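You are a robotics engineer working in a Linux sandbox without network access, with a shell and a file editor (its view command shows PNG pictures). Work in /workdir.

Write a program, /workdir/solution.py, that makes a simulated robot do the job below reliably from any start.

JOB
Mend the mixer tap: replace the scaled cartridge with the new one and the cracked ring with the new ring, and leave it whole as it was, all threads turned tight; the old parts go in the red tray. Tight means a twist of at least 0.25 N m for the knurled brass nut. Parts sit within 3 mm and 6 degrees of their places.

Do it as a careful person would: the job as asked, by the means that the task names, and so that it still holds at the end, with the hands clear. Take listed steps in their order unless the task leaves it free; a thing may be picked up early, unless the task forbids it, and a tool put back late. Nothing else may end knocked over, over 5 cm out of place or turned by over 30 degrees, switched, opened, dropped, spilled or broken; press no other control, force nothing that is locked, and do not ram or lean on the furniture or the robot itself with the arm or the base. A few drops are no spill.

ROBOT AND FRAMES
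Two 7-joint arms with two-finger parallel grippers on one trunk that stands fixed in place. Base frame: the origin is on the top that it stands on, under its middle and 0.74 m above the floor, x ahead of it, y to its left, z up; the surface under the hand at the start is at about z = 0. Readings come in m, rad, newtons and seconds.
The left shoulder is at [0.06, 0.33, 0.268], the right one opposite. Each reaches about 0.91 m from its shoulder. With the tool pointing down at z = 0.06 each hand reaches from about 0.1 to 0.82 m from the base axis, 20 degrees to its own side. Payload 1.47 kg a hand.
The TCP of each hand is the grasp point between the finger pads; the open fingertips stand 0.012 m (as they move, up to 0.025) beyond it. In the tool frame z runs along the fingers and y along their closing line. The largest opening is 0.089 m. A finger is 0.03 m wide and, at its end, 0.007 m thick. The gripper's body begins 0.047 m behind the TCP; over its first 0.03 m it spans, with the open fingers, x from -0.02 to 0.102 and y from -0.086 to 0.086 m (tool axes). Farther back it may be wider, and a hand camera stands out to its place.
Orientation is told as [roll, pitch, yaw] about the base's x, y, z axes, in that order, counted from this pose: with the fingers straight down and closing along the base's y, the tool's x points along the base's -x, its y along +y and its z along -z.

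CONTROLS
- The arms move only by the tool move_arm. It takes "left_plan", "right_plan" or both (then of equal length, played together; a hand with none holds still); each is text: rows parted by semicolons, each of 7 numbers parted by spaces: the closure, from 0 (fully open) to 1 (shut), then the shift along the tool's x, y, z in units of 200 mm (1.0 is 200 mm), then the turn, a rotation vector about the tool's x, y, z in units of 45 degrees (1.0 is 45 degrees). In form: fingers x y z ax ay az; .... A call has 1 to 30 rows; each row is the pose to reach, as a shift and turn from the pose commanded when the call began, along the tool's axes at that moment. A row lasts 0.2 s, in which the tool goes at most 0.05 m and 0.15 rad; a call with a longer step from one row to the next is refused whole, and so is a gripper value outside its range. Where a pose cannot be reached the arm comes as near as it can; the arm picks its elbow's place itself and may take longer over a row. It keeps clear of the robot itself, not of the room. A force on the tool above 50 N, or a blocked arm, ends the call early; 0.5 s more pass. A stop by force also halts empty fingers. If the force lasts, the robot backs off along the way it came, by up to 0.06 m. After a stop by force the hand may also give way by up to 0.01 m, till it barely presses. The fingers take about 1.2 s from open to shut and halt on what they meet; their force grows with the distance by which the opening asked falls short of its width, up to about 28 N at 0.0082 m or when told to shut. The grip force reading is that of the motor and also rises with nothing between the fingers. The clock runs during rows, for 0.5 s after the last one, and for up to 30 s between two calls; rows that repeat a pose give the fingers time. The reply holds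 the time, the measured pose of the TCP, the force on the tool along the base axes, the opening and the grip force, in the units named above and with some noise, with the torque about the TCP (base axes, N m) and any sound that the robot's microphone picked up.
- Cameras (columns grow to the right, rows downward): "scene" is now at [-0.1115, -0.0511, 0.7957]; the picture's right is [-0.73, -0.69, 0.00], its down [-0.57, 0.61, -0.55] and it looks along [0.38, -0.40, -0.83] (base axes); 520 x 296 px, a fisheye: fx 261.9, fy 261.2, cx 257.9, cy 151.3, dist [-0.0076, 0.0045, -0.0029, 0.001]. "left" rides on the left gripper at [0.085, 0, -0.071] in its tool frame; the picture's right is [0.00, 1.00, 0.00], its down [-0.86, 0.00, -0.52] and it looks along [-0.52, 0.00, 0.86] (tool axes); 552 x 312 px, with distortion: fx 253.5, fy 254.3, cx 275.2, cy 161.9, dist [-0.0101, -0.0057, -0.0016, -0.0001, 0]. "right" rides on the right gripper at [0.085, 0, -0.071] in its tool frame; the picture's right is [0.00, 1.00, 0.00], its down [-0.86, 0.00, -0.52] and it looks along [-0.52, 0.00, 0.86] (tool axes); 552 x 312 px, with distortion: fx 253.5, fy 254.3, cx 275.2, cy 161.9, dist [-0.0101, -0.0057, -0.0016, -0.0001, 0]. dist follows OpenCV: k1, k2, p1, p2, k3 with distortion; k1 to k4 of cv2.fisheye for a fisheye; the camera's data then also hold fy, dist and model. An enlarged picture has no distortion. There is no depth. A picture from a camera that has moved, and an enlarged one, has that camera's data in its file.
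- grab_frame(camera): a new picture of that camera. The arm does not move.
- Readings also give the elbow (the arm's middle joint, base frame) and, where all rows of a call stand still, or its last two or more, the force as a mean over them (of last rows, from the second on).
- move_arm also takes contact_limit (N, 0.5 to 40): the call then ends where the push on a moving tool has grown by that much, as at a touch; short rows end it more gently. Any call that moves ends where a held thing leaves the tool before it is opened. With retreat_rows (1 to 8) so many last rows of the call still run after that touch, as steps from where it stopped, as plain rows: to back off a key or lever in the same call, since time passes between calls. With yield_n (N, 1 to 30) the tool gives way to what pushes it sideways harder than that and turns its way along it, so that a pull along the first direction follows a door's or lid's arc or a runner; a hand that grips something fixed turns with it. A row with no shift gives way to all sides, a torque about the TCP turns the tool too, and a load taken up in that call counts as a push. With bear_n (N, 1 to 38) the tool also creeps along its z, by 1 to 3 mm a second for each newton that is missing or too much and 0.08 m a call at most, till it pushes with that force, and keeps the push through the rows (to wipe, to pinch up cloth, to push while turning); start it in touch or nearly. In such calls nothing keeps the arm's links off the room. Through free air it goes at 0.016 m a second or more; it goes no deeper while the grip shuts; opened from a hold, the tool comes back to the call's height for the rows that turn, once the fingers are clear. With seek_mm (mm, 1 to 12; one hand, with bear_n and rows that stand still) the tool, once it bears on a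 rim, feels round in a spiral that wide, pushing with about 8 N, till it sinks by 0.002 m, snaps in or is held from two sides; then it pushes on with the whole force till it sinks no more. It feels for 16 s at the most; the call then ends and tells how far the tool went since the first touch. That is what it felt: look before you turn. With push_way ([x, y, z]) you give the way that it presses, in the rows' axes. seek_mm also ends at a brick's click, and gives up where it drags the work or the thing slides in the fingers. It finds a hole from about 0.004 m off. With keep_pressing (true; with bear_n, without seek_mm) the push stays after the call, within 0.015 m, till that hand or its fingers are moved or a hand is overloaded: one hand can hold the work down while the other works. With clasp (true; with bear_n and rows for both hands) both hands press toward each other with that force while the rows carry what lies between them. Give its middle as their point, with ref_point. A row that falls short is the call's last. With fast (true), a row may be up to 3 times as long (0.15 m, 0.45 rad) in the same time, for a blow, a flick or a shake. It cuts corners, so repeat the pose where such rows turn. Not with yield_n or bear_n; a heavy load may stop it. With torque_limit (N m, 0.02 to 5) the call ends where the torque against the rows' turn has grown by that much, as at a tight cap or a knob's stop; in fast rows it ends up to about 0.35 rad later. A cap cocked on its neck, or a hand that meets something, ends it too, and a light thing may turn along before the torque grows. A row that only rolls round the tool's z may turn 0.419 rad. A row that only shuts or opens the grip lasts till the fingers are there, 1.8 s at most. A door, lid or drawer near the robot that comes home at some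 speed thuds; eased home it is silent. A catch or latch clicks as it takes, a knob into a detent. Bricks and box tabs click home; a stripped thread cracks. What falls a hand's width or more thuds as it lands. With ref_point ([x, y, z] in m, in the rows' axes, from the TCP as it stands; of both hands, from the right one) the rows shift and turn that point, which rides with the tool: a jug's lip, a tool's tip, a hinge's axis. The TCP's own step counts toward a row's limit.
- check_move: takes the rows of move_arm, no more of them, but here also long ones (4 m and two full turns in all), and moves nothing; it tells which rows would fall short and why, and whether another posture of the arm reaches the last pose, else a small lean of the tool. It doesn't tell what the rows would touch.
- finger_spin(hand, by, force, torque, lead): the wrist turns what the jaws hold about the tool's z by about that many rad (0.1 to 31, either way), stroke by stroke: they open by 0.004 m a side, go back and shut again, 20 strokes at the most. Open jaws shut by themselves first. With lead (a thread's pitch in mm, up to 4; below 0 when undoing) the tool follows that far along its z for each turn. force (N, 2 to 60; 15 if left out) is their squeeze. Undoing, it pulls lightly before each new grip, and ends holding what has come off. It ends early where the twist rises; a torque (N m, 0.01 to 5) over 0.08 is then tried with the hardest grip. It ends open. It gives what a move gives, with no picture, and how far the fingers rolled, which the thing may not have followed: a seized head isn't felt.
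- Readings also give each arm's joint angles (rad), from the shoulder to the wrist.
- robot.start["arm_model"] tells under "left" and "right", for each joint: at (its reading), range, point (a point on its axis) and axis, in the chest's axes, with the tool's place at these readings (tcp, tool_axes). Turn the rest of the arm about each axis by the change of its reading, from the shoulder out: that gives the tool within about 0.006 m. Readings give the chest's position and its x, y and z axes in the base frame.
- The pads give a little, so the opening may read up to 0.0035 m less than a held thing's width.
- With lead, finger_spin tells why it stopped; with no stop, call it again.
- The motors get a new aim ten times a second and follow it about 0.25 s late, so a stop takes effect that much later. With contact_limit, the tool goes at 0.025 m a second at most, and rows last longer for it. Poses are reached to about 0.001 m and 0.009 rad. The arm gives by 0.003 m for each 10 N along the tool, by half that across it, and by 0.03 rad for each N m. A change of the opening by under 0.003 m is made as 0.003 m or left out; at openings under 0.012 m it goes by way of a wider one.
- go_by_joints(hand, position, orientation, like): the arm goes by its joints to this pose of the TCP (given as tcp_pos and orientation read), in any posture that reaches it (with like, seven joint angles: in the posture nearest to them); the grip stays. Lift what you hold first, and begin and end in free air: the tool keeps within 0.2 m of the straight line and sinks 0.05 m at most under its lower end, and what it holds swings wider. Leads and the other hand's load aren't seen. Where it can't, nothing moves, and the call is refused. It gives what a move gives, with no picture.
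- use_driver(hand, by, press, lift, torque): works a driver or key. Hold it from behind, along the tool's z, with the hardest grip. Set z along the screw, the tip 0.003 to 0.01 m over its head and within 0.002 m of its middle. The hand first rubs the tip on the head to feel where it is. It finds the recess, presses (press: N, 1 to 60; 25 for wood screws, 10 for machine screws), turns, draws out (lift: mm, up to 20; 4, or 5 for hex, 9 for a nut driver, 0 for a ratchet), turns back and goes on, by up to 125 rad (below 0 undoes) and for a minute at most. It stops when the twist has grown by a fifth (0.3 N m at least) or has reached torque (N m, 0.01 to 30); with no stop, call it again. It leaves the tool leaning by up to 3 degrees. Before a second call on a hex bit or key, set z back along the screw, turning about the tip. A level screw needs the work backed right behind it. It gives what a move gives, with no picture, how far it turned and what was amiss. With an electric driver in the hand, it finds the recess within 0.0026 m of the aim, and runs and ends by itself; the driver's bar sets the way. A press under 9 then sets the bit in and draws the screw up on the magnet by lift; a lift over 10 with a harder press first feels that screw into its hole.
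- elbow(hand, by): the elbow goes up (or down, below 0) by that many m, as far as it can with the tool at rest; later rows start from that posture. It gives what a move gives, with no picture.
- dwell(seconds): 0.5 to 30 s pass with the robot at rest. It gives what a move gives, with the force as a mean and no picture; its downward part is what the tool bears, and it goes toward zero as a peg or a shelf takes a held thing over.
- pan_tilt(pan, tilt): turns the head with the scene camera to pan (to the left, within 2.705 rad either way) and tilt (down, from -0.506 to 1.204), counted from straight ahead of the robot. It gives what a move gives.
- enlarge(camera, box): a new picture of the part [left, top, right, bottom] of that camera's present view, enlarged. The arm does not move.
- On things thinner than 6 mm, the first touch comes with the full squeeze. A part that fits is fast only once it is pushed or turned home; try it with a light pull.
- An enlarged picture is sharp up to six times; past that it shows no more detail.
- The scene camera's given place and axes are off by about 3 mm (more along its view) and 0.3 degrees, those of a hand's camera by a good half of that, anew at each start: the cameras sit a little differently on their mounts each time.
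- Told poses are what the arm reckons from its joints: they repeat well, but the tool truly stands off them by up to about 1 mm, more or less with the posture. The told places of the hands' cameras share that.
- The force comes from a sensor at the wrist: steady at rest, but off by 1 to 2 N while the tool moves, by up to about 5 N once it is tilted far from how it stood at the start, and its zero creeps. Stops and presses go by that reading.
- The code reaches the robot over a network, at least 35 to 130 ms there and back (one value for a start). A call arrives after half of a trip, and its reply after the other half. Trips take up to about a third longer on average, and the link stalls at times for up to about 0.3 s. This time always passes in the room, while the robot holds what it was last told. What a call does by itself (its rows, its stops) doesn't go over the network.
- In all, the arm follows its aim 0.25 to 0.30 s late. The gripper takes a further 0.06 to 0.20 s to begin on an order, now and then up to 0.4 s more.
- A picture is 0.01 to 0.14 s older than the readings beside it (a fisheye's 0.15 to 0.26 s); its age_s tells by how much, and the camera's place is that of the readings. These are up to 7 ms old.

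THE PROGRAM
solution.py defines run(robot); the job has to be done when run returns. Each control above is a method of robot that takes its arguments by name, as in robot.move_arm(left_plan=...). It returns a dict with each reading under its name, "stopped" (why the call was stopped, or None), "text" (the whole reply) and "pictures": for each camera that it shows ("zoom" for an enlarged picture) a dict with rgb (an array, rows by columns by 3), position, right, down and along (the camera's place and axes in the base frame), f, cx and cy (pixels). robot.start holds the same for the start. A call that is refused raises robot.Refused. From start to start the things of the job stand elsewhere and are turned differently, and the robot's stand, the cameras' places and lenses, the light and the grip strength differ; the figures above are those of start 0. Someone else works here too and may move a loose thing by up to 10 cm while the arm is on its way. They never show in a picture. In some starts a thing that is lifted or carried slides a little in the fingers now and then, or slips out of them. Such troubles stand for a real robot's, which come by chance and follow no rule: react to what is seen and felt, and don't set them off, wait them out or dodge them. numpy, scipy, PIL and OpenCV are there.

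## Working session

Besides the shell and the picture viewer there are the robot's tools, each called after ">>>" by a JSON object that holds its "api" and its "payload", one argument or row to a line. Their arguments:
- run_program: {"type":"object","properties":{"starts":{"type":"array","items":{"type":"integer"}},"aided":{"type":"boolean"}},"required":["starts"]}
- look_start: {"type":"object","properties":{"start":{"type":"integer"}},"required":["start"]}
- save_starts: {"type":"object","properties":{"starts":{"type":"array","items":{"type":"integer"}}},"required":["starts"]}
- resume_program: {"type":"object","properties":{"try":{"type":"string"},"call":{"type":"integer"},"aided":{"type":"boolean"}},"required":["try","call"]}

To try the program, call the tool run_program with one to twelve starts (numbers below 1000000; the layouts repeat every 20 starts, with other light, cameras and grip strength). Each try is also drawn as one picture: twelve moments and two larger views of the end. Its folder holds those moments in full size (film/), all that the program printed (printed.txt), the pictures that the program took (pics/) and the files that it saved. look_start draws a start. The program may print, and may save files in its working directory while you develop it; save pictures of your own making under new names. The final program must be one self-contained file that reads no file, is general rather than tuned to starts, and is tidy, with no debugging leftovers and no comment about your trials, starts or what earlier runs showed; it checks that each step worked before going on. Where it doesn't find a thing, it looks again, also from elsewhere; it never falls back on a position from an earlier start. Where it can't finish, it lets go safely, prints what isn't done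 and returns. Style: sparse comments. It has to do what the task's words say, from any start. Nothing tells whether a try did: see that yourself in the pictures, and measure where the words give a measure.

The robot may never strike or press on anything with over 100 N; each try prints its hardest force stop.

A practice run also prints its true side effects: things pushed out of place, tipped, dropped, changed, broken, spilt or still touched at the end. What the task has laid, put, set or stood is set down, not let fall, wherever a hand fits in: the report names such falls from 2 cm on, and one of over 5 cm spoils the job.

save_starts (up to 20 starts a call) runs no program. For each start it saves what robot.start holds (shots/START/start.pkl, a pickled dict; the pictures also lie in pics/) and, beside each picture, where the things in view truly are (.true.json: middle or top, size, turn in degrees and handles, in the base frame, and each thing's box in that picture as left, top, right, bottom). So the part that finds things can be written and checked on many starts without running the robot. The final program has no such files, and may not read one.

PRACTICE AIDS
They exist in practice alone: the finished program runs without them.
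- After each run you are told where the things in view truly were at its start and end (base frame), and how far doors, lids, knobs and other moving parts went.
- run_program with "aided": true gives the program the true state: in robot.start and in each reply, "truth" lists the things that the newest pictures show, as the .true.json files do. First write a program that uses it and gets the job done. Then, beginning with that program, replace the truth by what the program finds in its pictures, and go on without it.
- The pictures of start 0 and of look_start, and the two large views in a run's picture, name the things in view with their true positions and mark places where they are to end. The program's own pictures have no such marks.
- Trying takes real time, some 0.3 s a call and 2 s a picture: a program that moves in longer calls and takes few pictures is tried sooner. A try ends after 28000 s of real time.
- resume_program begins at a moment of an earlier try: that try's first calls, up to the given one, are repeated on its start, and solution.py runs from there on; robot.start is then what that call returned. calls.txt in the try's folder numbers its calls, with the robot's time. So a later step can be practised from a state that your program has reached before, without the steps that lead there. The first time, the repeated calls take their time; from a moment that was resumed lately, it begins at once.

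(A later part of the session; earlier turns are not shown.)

```bash
cd /workdir && md5sum solution.py dev/final_d.py && ls runs | tail -15 && ls runs/055_start116 runs/055_start116/film && ls runs/055_start116/pics | wc -l && cat runs/055_start116/printed.txt && cat dev/L.sh dev/mt.py
```

```text
f1934dc41f801addeb4a98be927d9c10  solution.py
f1934dc41f801addeb4a98be927d9c10  dev/final_d.py
054_start28
054_start29
054_start30
055_start113
055_start114
055_start115
055_start116
055_start117
055_start118
055_start119
055_start120
055_start121
055_start122
055_start123
055_start124
runs/055_start116:
calls.txt
film
film.png
pics
printed.txt
solution.py

runs/055_start116/film:
00_0s.png
01_20s.png
02_45s.png
03_63s.png
04_80s.png
05_111s.png
06_134s.png
07_166s.png
08_196s.png
09_232s.png
10_291s.png
11_331s.png
166
Stopped: the right hand cannot reach [ 0.2  -0.3   0.09]. Not done: put aside (lever), put aside (cover), put aside (nut), discard (cracked ring), discard (scaled cartridge), fit on (new cartridge), fit on (new ring), fit on (nut), fit on (cover), fit on (lever).
F='s/discard[:a-z_]*\/pick[:a-z_]*\///; s/put_aside[:a-z_]*\/pick[:a-z_]*\///; s/locate\///; s/:[a-z_]*//; s/<lambda>\///; s/search\/look_out\///; s/knurled brass //; s/chrome //; s/stops so far.*//; s/{.name.*//; s/the commanded pose is now.*//'
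L () { awk -v a=$2 -v b=$3 '/^[0-9]/{n=$1} n>=a && n<=b' /workdir/runs/$1/log.txt | grep -v "^[0-9]* pic" | grep -v judge | sed "$F"'; s/, /,/g; s/\b0\.\([0-9]\)/.\1/g; s/ M \[[^]]*\]//; s/stopped in row \([0-9]*\) ([a-z]* hand): the force on the tool changed.*/CONTACT\1/; s/{.contact_limit.*}/cl/; s/   */ /g' | cut -c1-${4:-150}; }
import sys,glob
from PIL import Image, ImageDraw
r=sys.argv[1]; ns=sys.argv[2].split(','); cols=int(sys.argv[3]) if len(sys.argv)>3 else 3
w,h=(1260//cols,900//cols)
W=Image.new('RGB',(w*cols,h*((len(ns)+cols-1)//cols)));d=ImageDraw.Draw(W)
for k,n in enumerate(ns):
    f=glob.glob('/workdir/runs/%s/pics/%03d_*.png'%(r,int(n)))[0]
    i=Image.open(f).convert('RGB'); s=min(w/i.width,h/i.height); i=i.resize((int(i.width*s),int(i.height*s)),Image.LANCZOS)
    W.paste(i,((k%cols)*w,(k//cols)*h)); d.text(((k%cols)*w+2,(k//cols)*h+2),f.split('/')[-1],fill=(255,255,0))
W.save('/workdir/pics/m.png')
```

```bash
cd /workdir && cat dev/p4.py
```

```text
# ---------------------------------------------------------------- the job

@dataclass(eq=False)
class Part:
    name: str
    rank: int                # how many parts go into the tap before it
    outline: Callable
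    profile: tuple           # (r, z) in mm, from its foot round to its top
    tilts: dict              # how it may come to rest, in groups that look alike, and the score that shows it
    radius: float
    height: float
    width: float             # where the fingers take it
    hold: float              # the TCP's height over its foot in the grip
    crown: float             # where fingertips meet it from above, over its foot
    seat: float              # its foot's height in the tap ...
    entry: float             # ... where it may first meet the tap
    guided: float            # ... and from where the tap guides it
    push: float = 0.0        # the force that the grip can push it on with, if it is a push fit
    sides: int = 0           # how many ways the fingers can take it; 0 if round
    handle: tuple = ()
    fitted: Callable = None  # its outline in the tap, if that differs
    pose: Pose = None        # where it stands when loose; a score of 0 means somewhere near there
    proud: float = 0.0       # how far over its seat it stands when in the tap

    @property
    def footprint(self):
        return [(0, self.radius), *self.handle]

    @property
    def opening(self):
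        return self.width + (0.016 if self.height < 0.01 else 0.022)


LYING, LEANING, HANGING = PI / 2, 0.4, 0.7


def lever():
    return Part("lever", 4, lever_outline, ((5.5, 0), (19, 0), (17.5, 20.7), (0, 24.3)),
                {(0,): 0.5, (PI, LYING, -LYING): 0.22},
                radius=0.019, height=0.028, width=0.038, hold=0.028, crown=0.0215,
                seat=0.133, entry=0.144, guided=0.141, push=15, sides=2,
                handle=((0.035, 0.012), (0.055, 0.012), (0.078, 0.012)))


def cover():
    return Part("cover", 3, cover_outline, ((24.4, 0), (26.5, 0), (26.4, 31.2), (8.9, 36)),
                {(0, PI): 0.28, (LYING,): 0.22, (LEANING, PI - LEANING): 0.25},
                radius=0.027, height=0.036, width=0.054, hold=0.032, crown=0.036,
                seat=0.095, entry=0.124, guided=0.105, push=8, fitted=cover_and_stem_outline)


def nut():
    return Part("nut", 2, nut_outline, ((20, 0), (23, 0), (23, 26), (11, 26)),
                {(0, PI): 0.4, (LYING,): 0.26, (LEANING, PI - LEANING): 0.33},
                radius=0.023, height=0.026, width=0.046, hold=0.028, crown=0.026,
                seat=0.098, entry=0.12, guided=0.108)


def ring(name):
    return Part(name, 1, ring_outline, ((11, 0), (17, 0), (17, 8), (11, 8)), {(0,): 0.42, (LEANING,): 0.33},
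                radius=0.017, height=0.008, width=0.034, hold=0.026, crown=0.008,
                seat=0.112, entry=0.122, guided=0.116)


def cartridge(name):
    profile = (0, 0), (15, 0), (15, 34), (10, 34), (10, 44), (5.3, 44), (5.3, 66), (0, 66)
    return Part(name, 0, cartridge_outline, profile, {(0,): 0.2, (LYING,): 0.23},
                radius=0.019, height=0.066, width=0.009, hold=0.071, crown=0.066,
                seat=0.078, entry=0.107, guided=0.102, push=30, sides=4, fitted=stem_outline)


ALL_YAWS = np.arange(24) * PI / 12
LOOKOUTS = ((0.42, 0.22, -0.36), (0.24, 0.14, -0.22), (0.33, 0.4, -0.55), (0.35, 0.1, -0.2))
COLLAR = 0.107
FINGERTIP = 0.025
SLANT, STEEP = 0.65, 0.95
TIGHT = 0.35


@dataclass(eq=False)
class Hold:
    """A way to take a fallen part."""
    place: np.ndarray
    yaw: float
    turn: float             # from the yaw at which the wrist can tip the part
    gap: float
    least: float            # the fingers' gap when they have it
    pitch: float = 0.0
    tips: bool = False


def holds(part, pose):
    """The ways to take a part as it rests, round its body or by its handle."""
    lying, inverted, handle = abs(pose.tilt) == LYING, pose.tilt == PI, pose.yaw + abs(pose.tilt)
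    half = part.height / 2 if lying else part.radius
    raised = 0.007 * (pose.place[2] == TRAY_FLOOR and part.height > 0.02)
    for pitch, k in product((-SLANT, 0.0, SLANT), (0, 6) if pose.tilt == HANGING else range(12)):
        yaw, z = pose.yaw + k * PI / 6, raised + (0.03 if pitch else 0.026)
        if part.handle and inverted:
            k, z = (k + 3) % 6, z + 0.009
        turn = k * PI / 6 if part.handle or pose.tilt % PI else 0
        along_handle = part.handle and abs(np.sin(yaw - handle)) < 0.1
        if along_handle and not pitch:
            yield Hold(pose.place + [*0.06 * unit(handle), 0.026], yaw, turn, 0.04, 0.004)
        if along_handle or inverted or not part.handle:
            tips = not turn and (lying or inverted) and (pitch < 0 or lying and not (pitch or part.sides))
            place = pose.place + [*tips * np.sign(pitch) * (0.027 - half) * unit(yaw), z]
            gap = 0.02 + max(2 * part.radius, lying * part.height * abs(np.sin(turn)))
            yield Hold(place, yaw, turn, gap, 0.75 * min(2 * part.radius, part.height), pitch, tips)


class Job:
    def __init__(self, robot):
        self.robot, self.arms = robot, (Arm(robot, "left"), Arm(robot, "right"))
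        self.lever, self.cover, self.nut = lever(), cover(), nut()
        self.old_ring, self.new_ring = ring("cracked ring"), ring("new ring")
        self.old_cartridge, self.new_cartridge = cartridge("scaled cartridge"), cartridge("new cartridge")
        self.stack = [self.old_cartridge, self.old_ring, self.nut, self.cover, self.lever]
        self.parts = self.stack + [self.new_cartridge, self.new_ring]
        self.steps = [(step, part) for step, parts in (
            (self.find_spare, (self.new_ring, self.new_cartridge)),
            (self.put_aside, (self.lever, self.cover, self.nut)),
            (self.discard, (self.old_ring, self.old_cartridge)),
            (self.fit_on, (self.new_cartridge, self.new_ring, self.nut, self.cover, self.lever))) for part in parts]
        self.arm = self.table = self.held = self.grip = None
        self.bias, self.failed_at = np.zeros(3), []

    @property
    def tap(self):
        return self.table.tap

    def in_tap(self, part):
        return Pose(np.r_[self.tap.xy, part.seat + part.proud], self.tap.yaw)

    def summit(self):
        return max([COLLAR] + [part.seat + part.proud + part.height for part in self.stack])

    def standing(self):
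        return [part for part in self.parts if part.pose and part.pose.score]

    def failures(self, xy):
        """How often the hand has failed to take or leave a part there."""
        return sum(np.linalg.norm(xy - place, axis=-1) < 0.03 for place in self.failed_at)

    def lose(self, part, xy):
        """Notes that the part has to be looked for, from that place on."""
        self.stack = [other for other in self.stack if other is not part]
        self.held, part.pose, part.proud = None, Pose(np.r_[xy, 0]), 0.0

    # ---- getting about

    def survey(self):
        """Looks straight down from both hands till the tap and the trays are found."""
        views, top = [], None
        for arm in self.arms:
            arm.go_to_height(0.43, rest=0)
        for k, (x, left, right) in enumerate(LOOKOUTS):
            for arm, y in zip(self.arms, (left, right)):
                arm.go([x, y, 0.43], yaw=PI, pitch=0.545)
                views.append(arm.frame())
                top = top or self.spot_lever(arm, views[-1], self.lever.seat)
            if k and top:
                self.table = Table(views, Pose(np.r_[top.xy, 0], top.yaw))
                if self.table.red_tray and self.table.parts_tray:
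                    return
        if not (top and self.table.red_tray):
            raise Trouble("the tap or the red tray is not in sight")

    def heights(self, xy=None, but=None):
        at_tap = xy is not None and np.linalg.norm(xy - self.tap.xy) < 0.02
        return self.table.heights([part for part in self.standing() if part is not but],
                                  0.097 if at_tap else self.summit())

    def strained(self, xy, yaw, pitch, margin=0.0):
        """Whether the pitched tool puts the wrist over the leaflet, too near a shoulder or too far from its own."""
        wrist = xy + 0.25 * np.sin(pitch) * np.moveaxis(unit(yaw), 0, -1)
        spare = np.min([self.table.before_leaflet(wrist), 0.61 - self.arm.distance(wrist),
                        *[arm.distance(wrist) - 0.27 for arm in self.arms]], 0)
        return (spare < margin) & (pitch != 0)

    def merit(self, xy, z, gap, yaws, but=None, pitch=0.0):
        """How well the hand fits in at each of the yaws; below 0 where it does not."""
        arm = self.arm
        clear = room(self.heights(xy, but), hand_discs(z, gap, pitch), xy[None], yaws)[:, 0]
        ease, turn = arm.ease(xy, yaws), np.abs([arm.winding(xy, yaw) for yaw in yaws])
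        rims = [self.table.rim(xy + gap / 2 * unit(yaws + side).T) for side in (PI / 2, -PI / 2)]
        unfit = (ease < 0.35) | self.strained(xy, yaws, pitch) | (np.ptp(rims, 0) > z - FINGERTIP - 0.005 * abs(pitch))
        return np.minimum(clear, 0.025) + 0.004 * np.minimum(ease, 1.2) - 0.0003 * turn - unfit

    def best_yaw(self, xy, z, gap):
        return ALL_YAWS[self.merit(xy, z, gap, ALL_YAWS).argmax()]

    def free_place(self, discs, stances=((0, 0),)):
        """A place near the tap and a yaw with room for the discs, where the tool can be turned and pitched so."""
        arm, table, yaws = self.arm, self.table, ALL_YAWS[::2]
        places = CELLS[::3, ::3].reshape(-1, 2)
        places = places[(places[:, 0] > 0.16) & (table.before_leaflet(places) > -0.03) & (arm.distance(places) < 0.59)
                        & (np.minimum(*[other.distance(places) for other in self.arms]) > 0.25)
                        & (np.linalg.norm(places - self.tap.xy, axis=1) < 0.68)]
        clutter = np.maximum(self.heights(), 0.025 * (table.taken | (table.floor(CELLS) > 0)))
        merit = np.minimum(room(clutter, discs, places, yaws), 0.022)
        merit -= 0.03 * (np.linalg.norm(places - self.tap.xy, axis=1) + self.failures(places))
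        merit -= 0.0007 * np.abs([arm.winding(places, yaw) for yaw in yaws])
        for turn, pitch in stances:
            tool = yaws[:, None] + turn
            merit -= (arm.ease(places, tool) < 0.8) | self.strained(places, tool, pitch, 0.025)
        i, j = np.unravel_index(merit.argmax(), merit.shape)
        return places[j], yaws[i]

    def open_air(self, xy):
        """The nearest place that the hand can cruise to: within reach, between the trunk and the leaflet."""
        arm, leaflet = self.arm, self.table.leaflet
        xy = np.maximum(xy, [0.19, -np.inf])
        xy = arm.shoulder + (xy - arm.shoulder) * np.clip(1, 0.21 / arm.distance(xy), 0.65 / arm.distance(xy))
        return xy + min(0, self.table.before_leaflet(xy)) * unit(leaflet.yaw) if leaflet else xy

    def travel(self, xy, z, yaw, gap=None):
        """Goes over the things on the table, round the arm's own post."""
        arm = self.arm
        here, hand = arm.place[:2], dict(yaw=yaw, gap=gap)
        if np.linalg.norm(xy - here) < 0.055 and abs(arm.winding(xy, yaw)) < 0.3:
            level = max(z, arm.place[2])
            arm.go([*here, level], [*xy, level], [*xy, z], rest=2, **hand)
            return
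        level = max(CRUISE, self.summit() + 0.035)
        if arm.place[2] < level - 0.002:
            arm.go([*here, max(arm.place[2], CLEAR)], [*self.open_air(here), level], rest=0)
        arm.straighten()
        a, b, level = self.open_air(arm.place[:2]), self.open_air(xy), max(level, arm.place[2])
        share = np.clip((arm.shoulder - a) @ (b - a) / ((b - a) @ (b - a) + 1e-9), 0, 1)
        arm.go([*a, level], [*self.open_air(a + share * (b - a)), level], [*b, level], rest=0, **hand)
        arm.straighten()
        arm.go([*b, max(z, CRUISE)], [*xy, max(z, CLEAR)], [*xy, z], rest=2, **hand)

    def withdraw(self, arm):
        xy, z = arm.place[:2], arm.place[2]
        inward = arm.shoulder + min(0.6, arm.distance(xy)) * unit(arm.azimuth(xy))
        if z < 0.33:
            arm.go([*xy, max(z, CRUISE)], [*inward, 0.33], rest=0)
        arm.go([0.3, 0.52 * arm.side, 0.42], yaw=PI)

    def use_arm_for(self, *places):
        """Keeps the arm at work if it reaches the places with ease, else takes the nearer."""
        def stretch(arm):
            return max(arm.distance(xy) for xy in (self.tap.xy, *places))

        arm = self.arm if self.arm and stretch(self.arm) < 0.65 else min(self.arms, key=stretch)
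        if arm is not self.arm:
            self.withdraw(next(other for other in self.arms if other is not arm))
            self.arm = arm
        if not arm.calibrated:
            self.calibrate()

    # ---- seeing and feeling

    def spot_lever(self, arm, view, z):
        for xy in dot_hints(view, z + DOTS, 3):
            guess = Pose(np.r_[xy, z])
            near = arm.close_up(guess.place, 0.03, 0.03)
            pose = near and find_dots(near, guess, 0.03)
            if pose:
                return pose
        return None

    def measure(self, part, guess, reach, view=None):
        """The part's pose from a close-up, if it stands within `reach` of the guess; None is the bare tap."""
        radius, height = (part.radius, part.height) if part else (0.019, 0)
        view = view or self.arm.close_up(guess.place, radius + reach + 0.003, height)
        if view is None:
            return None
        if part is self.lever:
            return find_dots(view, guess, reach + 0.01)
        outline = collar_outline if not part else part.fitted if part.fitted and part in self.stack else part.outline
        pose = fit(view, outline, guess, (reach, reach, 0), 0.15 if not part or part.sides else 0)
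        return pose if pose.score > 0.11 + 4 * reach else None

    def tap_top(self):
        """The tap's topmost part and its pose; None stands for the collar."""
        if self.stack:
            return self.stack[-1], self.in_tap(self.stack[-1])
        return None, Pose(np.r_[self.tap.xy, COLLAR], self.tap.yaw)

    def sight_plate(self, lost=False):
        """Finds the tap by its base plate; it may have been turned, or pushed away."""
        middle = self.tap.xy + 0.04 * unit(self.tap.yaw)
        yaw = self.best_yaw(middle, 0.25, FULL_GAP)
        self.travel(self.open_air(middle + 0.03 * unit(yaw)), 0.25, yaw, None if self.held else FULL_GAP)
        view = self.arm.frame()
        pose = fit(view, plate_outline, self.tap, (0.006, 0.006, 0), 0.5, step=0.003)
        far = lost and fit(view, plate_outline, self.tap, (0.11, 0.11, 0), 0.5, step=0.003)
        if far and far.score > 1.5 * pose.score:
            pose = far
        if pose.score > 0.16:
            self.table.tap = pose

    def sight_tap(self, yaw):
        """Hovers by the tap, so that nothing held hides it, and finds its topmost part anew."""
        held = self.held
        z = self.summit() + (held.hold + 0.024 if held else 0.04)
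        aside = np.array([0.03, 0.04 * bool(held.handle)] if held else [0, 0])
< truncated lines 303-523 >
..._at.append(pose.xy)
        arm.rise(0.06)

    def rate(self, part, hold):
        """How good a hold is; best are those that tip the part toward upright."""
        merit = self.merit(hold.place[:2], hold.place[2], hold.gap, np.array([hold.yaw]), part, hold.pitch)[0]
        return merit + (hold.tips and merit > -0.008) - 0.01 * abs(np.sin(2 * hold.turn)) - 0.005 * abs(hold.pitch)

    def seize(self, hold):
        """Feels its way in along the fingers and shuts them; returns whether they have the part."""
        arm, back = self.arm, pointing_down(hold.yaw, hold.pitch) @ [0, 0, -0.07]
        with suppress(Miss):
            self.travel((hold.place + back)[:2], HIGH, hold.yaw, hold.gap)
            arm.go(arm.place, yaw=hold.yaw, pitch=hold.pitch)
            arm.go(hold.place + back, hold.place, step=0.01, contact_limit=5)
            if np.linalg.norm(arm.tcp - hold.place) < 0.016:
                arm.set_gap(0)
                if hold.least < arm.gap < hold.gap - 0.018:
                    return True
                arm.set_gap(hold.gap)
            arm.back_off(0.07)
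        return False

    def rescue(self, part, pose, least):
        """Takes a part that has fallen over or is hemmed in, and puts it in the open, tipped toward upright."""
        arm, merits = self.arm, {hold: self.rate(part, hold) for hold in holds(part, pose)}
        best = sorted(merits, key=merits.get, reverse=True)[:3]
        hold = next((hold for hold in best if merits[hold] > least and self.seize(hold)), None)
        if not hold:
            self.drag(part, pose)
            return
        self.held, self.grip, arm.load = part, Pose(np.array([0, 0, -0.03])), arm.gap
        last = STEEP if hold.tips else hold.pitch
        stances = (hold.turn, last), (0, -SLANT if pose.tilt and not hold.tips else 0)
        discs = [(*turned(disc[:2], turn), *disc[2:]) for turn, pitch in stances
                 for disc in hand_discs(0.03, hold.gap, pitch)]
        for a, r, low in [(a, r + 0.025, 0) for a, r in part.footprint] + [(0, 0.125, 0.085)]:
            middle = pose.xy + a * unit(pose.yaw + abs(pose.tilt)) - hold.place[:2]
            discs.append((*turned(middle, hold.turn - hold.yaw), r, low))
        xy, yaw = self.free_place(discs, stances)
        arm.back_off(0.035)
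        self.travel(xy, HIGH, yaw + hold.turn)
        arm.go([*xy, 0.12], yaw=yaw + hold.turn, pitch=last)
        arm.touch_down(0.02, 3)
        arm.set_gap(hold.gap)
        self.held, part.pose = None, Pose(np.r_[xy, 0], yaw, tilt=hold.tips * (pose.tilt - LYING))
        arm.back_off(0.1)

    def unhook_cover(self):
        """Looks whether the cover hangs askew on the stem, and if so takes it to the table."""
        part, foot = self.cover, np.r_[self.tap.xy, self.cover.seat + 0.0045]
        self.travel(self.tap.xy, 0.22, self.best_yaw(self.tap.xy, 0.22, FULL_GAP), FULL_GAP)
        pose = fit(self.arm.close_up(foot, 0.055, 0.065), resting(part.profile, HANGING),
                   Pose(foot, tilt=HANGING), (0.028, 0.028, 0), PI, step=0.0015)
        if pose.score > 0.24:
            self.lose(part, pose.xy)
            self.rescue(part, pose, -0.012)
            raise Miss("the cover hung askew")

    # ---- handling

    def grasp(self, part, pose):
        """The best yaw to take the part at, which also suits the tap, and how well the hand fits in."""
        turns = np.linspace(0, 2 * PI, part.sides or 24, endpoint=False)
        here = self.merit(pose.xy, pose.place[2] + part.hold, part.opening, pose.yaw + turns, part)
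        there = self.merit(self.tap.xy, part.seat + part.hold, part.opening, self.tap.yaw + turns)
        merit = here + there - 0.1 * (here < 0)
        if part is self.new_cartridge:
            merit[1::2] += 0.01
        return pose.yaw + turns[merit.argmax()], here[merit.argmax()]

    def pick(self, part, *then):
        """Takes the part from the tap or the table, with an arm that also reaches where it goes then."""
        self.locate(part)
        place = part.pose or self.in_tap(part)
        self.use_arm_for(place.xy, *then)
        if part is self.cover and part.proud > 0.012:
            self.unhook_cover()
        arm, yaw = self.arm, self.grasp(part, place)[0]
        if part in self.stack:
            pose = self.sight_tap(yaw)
        else:
            self.travel(place.xy, place.place[2] + HOVER, yaw, part.opening)
            pose = self.measure(part, place, 0.008)
        if pose and part.sides:
            yaw = pose.yaw + whole(yaw - pose.yaw, part.sides)
        reached = pose and self.reach_round(part, pose, yaw)
        if reached and part is self.nut and part in self.stack:
            self.unscrew()
        elif reached:
            arm.set_gap(0)
        if not (reached and -0.004 < arm.gap - part.width < 0.002):
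            arm.set_gap(part.opening)
            if part.pose or part.proud:
                self.lose(part, place.xy)
                self.failed_at.append(place.xy)
            raise Miss(f"the fingers did not get the {part.name}")
        self.held, part.pose, arm.load = part, None, part.width
        if part in self.stack:
            self.pull_off()

    def reach_round(self, part, pose, yaw):
        """Lowers the open fingers round the part and notes how it stands between them."""
        arm = self.arm
        above = pose.place[2] + part.height + 0.035
        self.travel(pose.xy, above, yaw, part.opening)
        if np.linalg.norm(arm.tcp[:2] - pose.xy) > 0.0006:
            arm.aim([*pose.xy, above], yaw)
        if arm.touch_down(pose.place[2] + part.hold, 6):
            return False
        view = arm.close_up(pose.place, part.radius + 0.006, part.height)
        near = self.measure(part, pose, 0.003, view) or part.proud and pose
        if near:
            frame = about_z(yaw_of(arm.axes))
            turn = whole(near.yaw - yaw, 4) if part.sides == 4 else wrap(near.yaw - yaw_of(arm.axes))
            self.grip = Pose((pose.place - arm.tcp) @ frame * [1, 0, 1], turn)
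            # This near, the camera is less true than from above; its error is kept for check_grip.
            if part not in self.stack:
                near = fit(view, part.outline, Pose(pose.place, near.yaw), (0.003, 0.003, 0.003), step=0.0003)
            self.bias = (near.place - pose.place) @ frame
        return bool(near)

    def unscrew(self):
        """Undoes the nut in long strokes till it follows a light pull."""
        arm = self.arm
        place, yaw = arm.place, arm.azimuth(arm.place) + 0.6
        for _ in range(9):
            arm.set_gap(self.nut.opening)
            arm.aim(place, yaw)
            arm.set_gap(0)
            if not arm.go(place + [0, 0, 0.0016], yaw=yaw + 5, torque_limit=0.5):
                place = place + [0, 0, 0.0016]
            if all(self.follows(place + [0, 0, lift]) for lift in (0.003, 0.006)):
                return

    def follows(self, place):
        self.arm.go(place, rest=2)
        return self.arm.push > -3

    def pull_off(self):
        """Pulls the held part out of the tap, gently enough that the tap stays standing."""
        arm, part = self.arm, self.held
        start, weight = arm.tcp[2], 2.5
        for _ in range(25):
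            arm.go(arm.place + [0, 0, 0.002], rest=0)
            risen = arm.tcp[2] - start
            if risen > 0.003 and arm.push > -weight:
                self.stack, part.proud = [other for other in self.stack if other is not part], 0.0
                return
            if risen > 0.008 and arm.push < -22:
                break
        arm.go_to_height(start, step=0.003)
        self.let_go()
        if part not in self.stack:
            self.lose(part, self.tap.xy)
        raise Miss(f"the {part.name} does not come off")

    def check_grip(self):
        """Measures how the held part sits in the fingers now; it may have slid."""
        arm, part, grip = self.arm, self.held, self.grip
        yaw = yaw_of(arm.axes)
        guess = Pose(arm.tcp + about_z(yaw) @ (grip.place + self.bias), yaw + grip.yaw)
        view = arm.close_up(guess.place - [0, 0, 0.014], part.radius + 0.006, part.height + 0.02)
        pose = fit(view, part.outline, guess, (0.002, 0.002, 0), 0.25 if part.handle else 0)
        slid = fit(view, part.outline, Pose(guess.place - [0, 0, 0.006], pose.yaw), (0.004, 0.004, 0.012))
        if slid.score > pose.score * (1 + 30 * abs(slid.place[2] - guess.place[2])):
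            pose = slid
        if pose.score > 0.12:
            shift = (pose.place - guess.place) @ about_z(yaw)
            self.grip = Pose(grip.place + shift * np.minimum(1, np.abs(shift) / 0.002), wrap(pose.yaw - yaw))

    def foot(self):
        return self.arm.tcp + about_z(self.arm.yaw) @ self.grip.place

    def let_go(self):
        self.arm.set_gap(max(self.held.opening, self.arm.gap + 0.012))
        self.held = None

    def set_down(self, xy, yaw):
        arm, part = self.arm, self.held
        floor = self.table.floor(xy)
        self.travel(xy, floor + part.hold + 0.028, yaw)
        self.check_grip()
        arm.touch_down(floor + 0.02, 3)
        guess = Pose(np.r_[self.foot()[:2], floor], yaw + self.grip.yaw)
        self.let_go()
        part.pose = guess
        arm.go_to_height(HOVER, rest=2)
        part.pose = self.measure(part, guess, 0.005) or guess
        if not part.pose.score:
            raise Miss(f"the {part.name} does not stand where it was put")

    def park(self):
        """Stands the held part on a free place near the tap."""
        part, ahead = self.held, np.cos(self.grip.yaw)
        discs = hand_discs(part.hold, part.opening) + [(a * ahead, 0, r, 0) for a, r in part.footprint]
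        self.set_down(*self.free_place(discs))
        if part is self.new_cartridge:
            self.lose(part, part.pose.xy)

    def offer(self):
        """Lowers the held part into the tap, turned as it was there, till the tap guides it."""
        arm, part = self.arm, self.held
        self.sight_tap(self.tap.yaw - self.grip.yaw)
        self.check_grip()
        yaw = self.tap.yaw - self.grip.yaw
        xy, hang = self.tap.xy - turned(self.grip.xy, yaw), -self.grip.place[2]
        self.travel(xy, arm.place[2], yaw)
        arm.aim([*xy, max(part.entry, self.summit()) + 0.005 + hang], yaw)
        arm.touch_down(part.seat + hang - 0.001)
        if self.foot()[2] > part.guided:
            self.check_grip()
        stuck = np.inf
        while part.guided < self.foot()[2] < stuck - 0.002:
            stuck = self.foot()[2]
            arm.go(rest=1, bear_n=9, seek_mm=3)
        if self.foot()[2] > part.guided:
            raise Miss(f"the {part.name} does not go in")
        self.table.tap = Pose(np.r_[self.foot()[:2], 0], self.tap.yaw)

    def push_in(self):
        arm, part = self.arm, self.held
        yaw = arm.yaw
        arm.go(rest=12, bear_n=part.push, yield_n=3)
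        for turn in (0.06, -0.06, 0.12, -0.12) if part is self.new_cartridge else ():
            if self.foot()[2] > part.seat + 0.003:
                arm.go(arm.place, yaw=yaw + turn, rest=6, bear_n=part.push, yield_n=3)

    def screw_on(self):
        return any(self.arm.spin(by=30, lead=2, force=25, torque=0.1) and self.tighten() for _ in range(5))

    def tighten(self):
        """Turns the nut on in small steps; returns whether the wrist has felt that it is tight."""
        arm, part = self.arm, self.nut
        yaw = arm.azimuth(arm.place) + 3.5
        arm.go(arm.place, yaw=yaw, gap=part.opening, rest=2)
        pose = self.measure(part, self.in_tap(part), 0.007)
        if not pose:
            return False
        self.table.tap = Pose(pose.place * [1, 1, 0], self.tap.yaw)
        arm.aim(pose.place + [0, 0, part.hold], yaw)
        slack, twists = arm.twist, [0.0]
        arm.set_gap(0)
        for _ in range(40):
            arm.go(arm.place, yaw=arm.yaw - (0.025 if max(twists) > 0.12 else 0.05))
            twists.append(arm.twist - slack)
            if max(twists) > 0.5 or sum(twist > TIGHT for twist in twists) > 5:
                return True
        return False

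    # ---- the steps

    def find_spare(self, part):
        tray = self.table.parts_tray
        part.pose = part.pose or Pose(tray.place if tray else 2 * self.tap.place - self.table.red_tray.place)
        self.locate(part)

    def put_aside(self, part):
        self.pick(part)
        self.park()

    def discard(self, part):
        self.pick(part, self.table.red_tray.xy)
        arm, tray = self.arm, self.table.red_tray
        tray = self.sight_red_tray(self.best_yaw(tray.xy, TRAY_FLOOR + part.hold, part.opening))
        way = unit(tray.yaw) * np.sign(unit(tray.yaw) @ (arm.shoulder - tray.xy))
        xy = tray.xy + (0.042 if part.sides else -0.005) * way
        self.set_down(xy, self.best_yaw(xy, TRAY_FLOOR + part.hold, part.opening))
        if outside(self.sight_red_tray(arm.yaw), part.pose.xy, TRAY) > -part.radius:
            raise Miss(f"the {part.name} is not in the red tray")

    def fit_on(self, part):
        self.locate(part)
        if part in self.stack:
            self.put_aside(part)
        if part.sides:
            self.sight_plate()
        self.pick(part)
        self.offer()
        tight = part is not self.nut or self.screw_on()
        if part.push:
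            self.push_in()
        self.let_go()
        self.lose(part, self.tap.xy)
        if not self.feel_for(part, part.guided - part.seat + 0.005, 38 if part.push else 0) or part.proud or not tight:
            raise Miss(f"the {part.name} is not home")

    def persist(self, step, part):
        for tries_left in range(6, -1, -1):
            try:
                if self.held:
                    self.pull_off()
                    self.park()
                return step(part)
            except (Miss, self.robot.Refused) as miss:
                if isinstance(miss, Slipped):
                    self.lose(part, self.arm.place[:2])
                    self.arm.set_gap(2 * part.radius + 0.02)
                elif self.held:
                    self.failed_at.append(self.arm.place[:2])
                if not tries_left:
                    raise

    def work(self):
        self.survey()
        while self.steps:
            self.persist(*self.steps[0])
            self.steps.pop(0)
        self.sight_tap(self.arm.yaw)
        self.withdraw(self.arm)

    def give_up(self):
        """Puts down what is held, where it is if there is no better way, and takes the hand away."""
        def put_away():
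            self.pull_off()
            self.park()

        def put_straight_down():
            self.arm.touch_down(0.02)
            self.let_go()

        for way in (put_away, put_straight_down):
            with suppress(Trouble, self.robot.Refused):
                if self.held:
                    way()
        with suppress(Trouble, self.robot.Refused):
            if self.arm:
                self.withdraw(self.arm)
```

View /workdir/runs/055_start116/film.png

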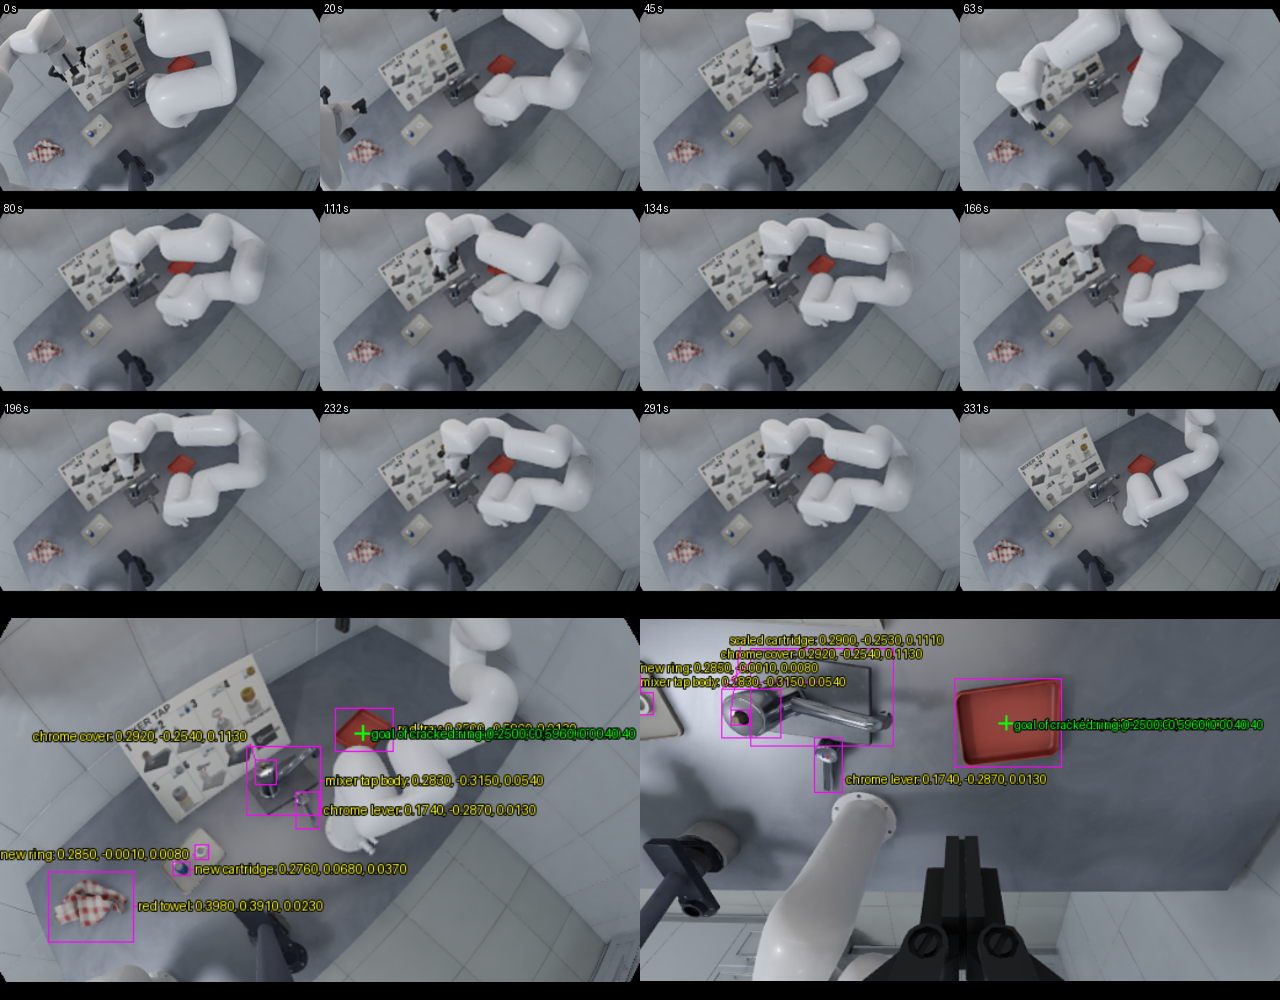

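```bash
cd /workdir && sed -n 300,526p dev/p4.py
```

```text
        held = self.held
        z = self.summit() + (held.hold + 0.024 if held else 0.04)
        aside = np.array([0.03, 0.04 * bool(held.handle)] if held else [0, 0])
        for turn, reach in ((0, 0.007), (0, 0.02), (1.2, 0.01)):
            yaw += turn * np.sign(wrap(yaw - self.arm.azimuth(self.tap.xy)))
            if turn:
                self.sight_plate(lost=True)
            self.travel(self.tap.xy + turned(aside, yaw), z, yaw, None if held else FULL_GAP)
            top, guess = self.tap_top()
            pose = self.measure(top, guess, reach)
            if pose and top and top.proud:
                return pose
            if pose:
                keyed = not top or top is self.lever
                self.table.tap = Pose(np.r_[pose.xy, 0], pose.yaw if keyed else self.tap.yaw)
                return Pose(pose.place, self.tap.yaw, pose.score)
        if top and top.proud:
            return guess
        raise Miss("the tap does not look as it should")

    def sight_red_tray(self, yaw):
        tray = self.table.red_tray
        self.travel(self.open_air(tray.xy - 0.02 * unit(yaw)), CRUISE, yaw, None if self.held else FULL_GAP)
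        self.table.red_tray = find_tray(from_above([self.arm.frame()], redness, 0.02), 0.6) or tray
        return self.table.red_tray

    def calibrate(self):
        """Finds the camera's true mounting from those views of the tap, taken all round it, that agree."""
        arm, sights = self.arm, []
        top, guess = self.tap_top()
        level = guess.place[2] + (DOTS if top is self.lever else top.crown if top else 0)
        turns = [0.6, 1.9, 3.2, 4.5, 5.7]
        if abs(arm.winding(self.tap.xy, arm.azimuth(self.tap.xy) + turns[0])) > PI:
            turns.reverse()
        for turn, z in zip(turns, (0.235, 0.2, 0.235, 0.2, 0.2)):
            self.travel(self.tap.xy, z, arm.azimuth(self.tap.xy) + turn, FULL_GAP)
            view = arm.close_up(np.r_[self.tap.xy, level - 0.026], 0.042, 0.03)
            pose = view and self.measure(top, guess, 0.012, view)
            if pose:
                sights.append((view.picture, view.pixel([*pose.xy, level])))
        if len(sights) < 3:
            self.sight_plate(lost=True)
            raise Miss("the tap cannot be seen well enough")

        def misfit(x, *some):
            misses = [View(picture, x[:6]).point(pixel, level) - x[6:] for picture, pixel in some]
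            return np.r_[np.ravel(misses) / 0.0002, x[:3] / 0.002, x[3:6] / 0.003]

        results = [least_squares(misfit, np.r_[arm.fix, self.tap.xy], x_scale=0.001, args=some)
                   for count in range(3, len(sights) + 1) for some in combinations(sights, count)]
        x = min(results, key=lambda result: result.cost - 3 * len(result.fun)).x
        arm.fix, arm.calibrated = x[:6], True
        self.table.tap = Pose(np.r_[x[6:], 0], self.tap.yaw)

    def feel_for(self, part, margin, force=0):
        """Finds by a touch from above, or a push of that force, whether and how high the part sits in the tap."""
        arm = self.arm
        seated = part.seat + part.crown + FINGERTIP
        near = np.linalg.norm(arm.place[:2] - self.tap.xy) < 0.02
        self.travel(self.tap.xy, seated + margin, arm.yaw if near else self.best_yaw(self.tap.xy, seated, 0))
        arm.set_gap(0 if part.sides else 0.026)
        touched = arm.touch_down(seated - 0.005) and arm.tcp[2] > seated - 0.003
        for _ in range(2 if touched and force else 0):
            arm.go(rest=8, bear_n=force, yield_n=3)
            snapped = "snap" in arm.reply["text"]
            arm.rise(0.01)
            arm.aim([*self.tap.xy, arm.place[2]], arm.yaw)
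            arm.touch_down(seated - 0.005)
            if snapped:
                break
        proud = arm.tcp[2] - seated
        arm.rise(0.02)
        if proud < -0.0025:
            return False
        part.pose, part.proud = None, proud if proud > 0.002 else 0.0
        self.stack.append(part)
        return True

    # ---- finding loose parts

    def search(self, part):
        """Looks for a loose part round about where it was, from several sides, then again less strictly."""
        middle = part.pose.xy
        for strictness, away, turn, tilts in product((1, 0.7), (0, 0.2), (PI, PI / 2, -PI / 2, 0.6), part.tilts):
            with suppress(Miss):
                xy = middle + away * unit(self.arm.azimuth(middle) + turn)
                pose = self.look_out(part, tilts, strictness * part.tilts[tilts], xy, turn)
                if pose:
                    return pose
        raise Trouble(f"the {part.name} is not to be found")

    def look_out(self, part, tilts, least, xy, turn):
        over = self.open_air(xy)
        self.travel(over, 0.235, self.arm.azimuth(over) + turn, FULL_GAP)
        guesses = [guess for guess in self.candidates(part, tilts, xy) if guess.score > 0.8 * least]
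        while guesses:
            alike = [guess for guess in guesses if np.linalg.norm(guess.xy - guesses[0].xy) < 0.04]
            guesses = [guess for guess in guesses if guess not in alike]
            pose = self.confirm(part, alike, turn)
            pose = pose.score > least + 0.07 * self.failures(pose.xy) and self.orient(part, pose)
            if pose:
                return pose
        return None

    def examine(self, part, guess, reach):
        if part is self.lever and not guess.tilt:
            return self.measure(part, guess, 0.015) or Pose(guess.place)
        extent = 0.085 if part.handle else max(part.radius, part.height / 2) + 0.01
        view = self.arm.close_up(guess.place, extent, max(part.height, 2 * part.radius * abs(np.sin(guess.tilt))))
        return judge(view, part.profile, guess, reach, bool(part.handle)) if view else Pose(guess.place)

    def candidates(self, part, tilts, xy):
        """Poses round xy that look like the part from where the hand is, the best first."""
        arm, view = self.arm, self.arm.frame()
        if part is self.lever and tilts == (0,):
            pose = self.spot_lever(arm, view, 0)
            return [Pose(np.r_[pose.xy, self.table.floor(pose.xy)], pose.yaw, pose.score)] if pose else []
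        places = xy + grid(steps(0.17, 0.002), steps(0.17, 0.002)).reshape(-1, 2)
        places = places[~self.table.under_leaflet(places, -0.02)]
        for known in [self.tap] + [other.pose for other in self.standing()]:
            places = places[np.linalg.norm(places - known.xy, axis=1) > 0.028]
        if LEANING in tilts:
            places = places[room(self.heights(), [(0, 0, part.radius, 0)], places, [0])[0] < 0.002]
        if not len(places):
            return []
        places = np.c_[places, self.table.floor(places) * (LEANING not in tilts)]
        poses = [self.examine(part, guess, 0.005) for tilt in tilts for guess in scan(view, part.profile, tilt, places)]
        return sorted(poses, key=lambda pose: -pose.score)

    def confirm(self, part, guesses, turn):
        """Looks at a place from another side, where only the true one of the guesses still fits."""
        arm, xy = self.arm, self.open_air(guesses[0].xy)
        self.travel(xy, CRUISE, arm.azimuth(xy) + turn + 1.4 * np.sign(turn))
        poses = [self.examine(part, guess, 0.002) for guess in guesses]
        for guess, pose in zip(guesses, poses):
            pose.score = (guess.score + 2 * pose.score) / 3
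        return max(poses, key=lambda pose: pose.score)

    def orient(self, part, guess):
        """Finds what a first look does not tell: which end of a part is its top, and how a cartridge is turned."""
        if part.sides == 4 and guess.tilt:
            reverse = Pose(guess.place + [*0.032 * unit(guess.yaw), 0], guess.yaw + PI, tilt=LYING)
            return max((self.examine(part, pose, 0.004) for pose in (guess, reverse)), key=lambda pose: pose.score)
        if part.sides == 4:
            return self.find_turn(part, guess)
        if part in (self.nut, self.cover) and guess.tilt == LYING:
            return Pose(guess.place, self.find_foot(part, guess), guess.score, LYING)
        if part in (self.nut, self.cover) and not guess.tilt % PI:
            view = self.arm.close_up(guess.place, part.radius + 0.01, part.height)
            upright = not view or fit(view, lambda eye: arc(*part.profile[-1]), guess, (0.002, 0.002, 0)).score > 0.36
            return Pose(guess.place, guess.yaw, guess.score, 0 if upright else PI)
        return guess

    def find_foot(self, part, guess):
        """The way that the foot of a lying nut or cover points: as it was laid, or by a look at one end."""
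        arm = self.arm
        if part.pose.tilt == LYING:
            return guess.yaw + whole(part.pose.yaw - guess.yaw, 2)
        ends = {yaw: self.open_air(guess.xy - 0.08 * unit(yaw)) for yaw in (guess.yaw, guess.yaw + PI)}
        yaw = max(ends, key=lambda yaw: (guess.xy - ends[yaw]) @ unit(yaw) + min(arm.ease(ends[yaw], yaw), 0.4))
        self.travel(ends[yaw], CRUISE, yaw)
        view = arm.close_up(guess.place, part.radius + 0.01, 2 * part.radius)
        return yaw if view and shows_bore(view, part.profile, Pose(guess.place, yaw, tilt=LYING)) else yaw + PI

    def find_turn(self, part, guess):
        """A standing cartridge's pose, turned by its square stem or, if it is to go in, by its lug; or None."""
        arm, yaw = self.arm, self.arm.yaw
        if part is self.new_cartridge:
            self.travel(self.open_air(guess.xy + 0.07 * unit(yaw)), CRUISE, yaw)
        view = arm.close_up(guess.place, part.radius + 0.008, part.height)
        if not view or part is self.old_cartridge:
            return view and fit(view, cartridge_outline, guess, (0.003, 0.003, 0), PI / 4)
        pose = fit(view, shoulder_outline, guess, (0.004, 0.004, 0))
        pose.yaw = lug_yaw(view, pose.place)
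        return None if pose.yaw is None else pose

    def locate(self, part):
        """Finds a part that is not where it was, in the tap or on the table, and there stands it free."""
        if not part.pose or part.pose.score:
            return
        self.use_arm_for(part.pose.xy)
        by_tap = np.linalg.norm(part.pose.xy - self.tap.xy) < 0.11
        if by_tap and part.rank == len(self.stack) and self.feel_for(part, 0.06):
            return
        for k in range(9):
            pose = self.search(part)
            self.use_arm_for(pose.xy)
            if not pose.tilt and self.grasp(part, pose)[1] > 0 and self.failures(pose.xy) < 2:
                part.pose = pose
                return
            self.lose(part, pose.xy)
            if not (part is self.lever and abs(pose.tilt) == LYING and self.topple(part, pose)):
                self.rescue(part, pose, -0.012 - 0.005 * k)
        raise Trouble(f"the {part.name} cannot be stood up")

    # ---- standing fallen parts up

    def topple(self, part, pose):
        """Pushes a part that lies on its side over onto its foot; returns whether there was room for that."""
        arm, way = self.arm, np.r_[np.sign(pose.tilt) * unit(pose.yaw), 0]
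        start = pose.place - (part.height / 2 + 0.02) * way + [0, 0, 1.65 * part.radius + FINGERTIP]
        end, yaws = start + (part.height + 0.022) * way + [0, 0, 0.008], pose.yaw + ALL_YAWS[::6]
        merit = self.merit(start[:2], start[2], 0, yaws)
        if merit.max() < 0:
            return False
        blocked = True
        with suppress(Miss):
            self.travel(start[:2], start[2] + 0.04, yaws[merit.argmax()], 0)
            blocked = arm.touch_down(start[2]) or arm.go(start + 0.015 * way, end, step=0.003, contact_limit=8)
        arm.rise(0.06)
        return not blocked

    def drag(self, part, pose):
        """Draws a part that cannot be taken away from what hems it in, with the fingertips on its top."""
        arm, floor, ways = self.arm, pose.place[2], unit(ALL_YAWS).T
        clear = room(self.heights(), [(0, 0, 0, floor + 0.004)], pose.xy + 0.012 * ways, [0])
        way = ways[clear.argmax()]
        xy, z = pose.xy + 0.008 * way, floor + part.crown + FINGERTIP
        merit = self.merit(xy, z, 0, ALL_YAWS) + self.merit(xy + 0.03 * way, z, 0, ALL_YAWS)
        self.travel(xy, z + 0.045, ALL_YAWS[merit.argmax()], 0)
        if arm.touch_down(floor + FINGERTIP + 0.003):
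            arm.go(arm.place + [*0.03 * way, 0], step=0.002, bear_n=4)
        else:
            self.failed_at.append(pose.xy)
        arm.rise(0.06)

    def rate(self, part, hold):
```

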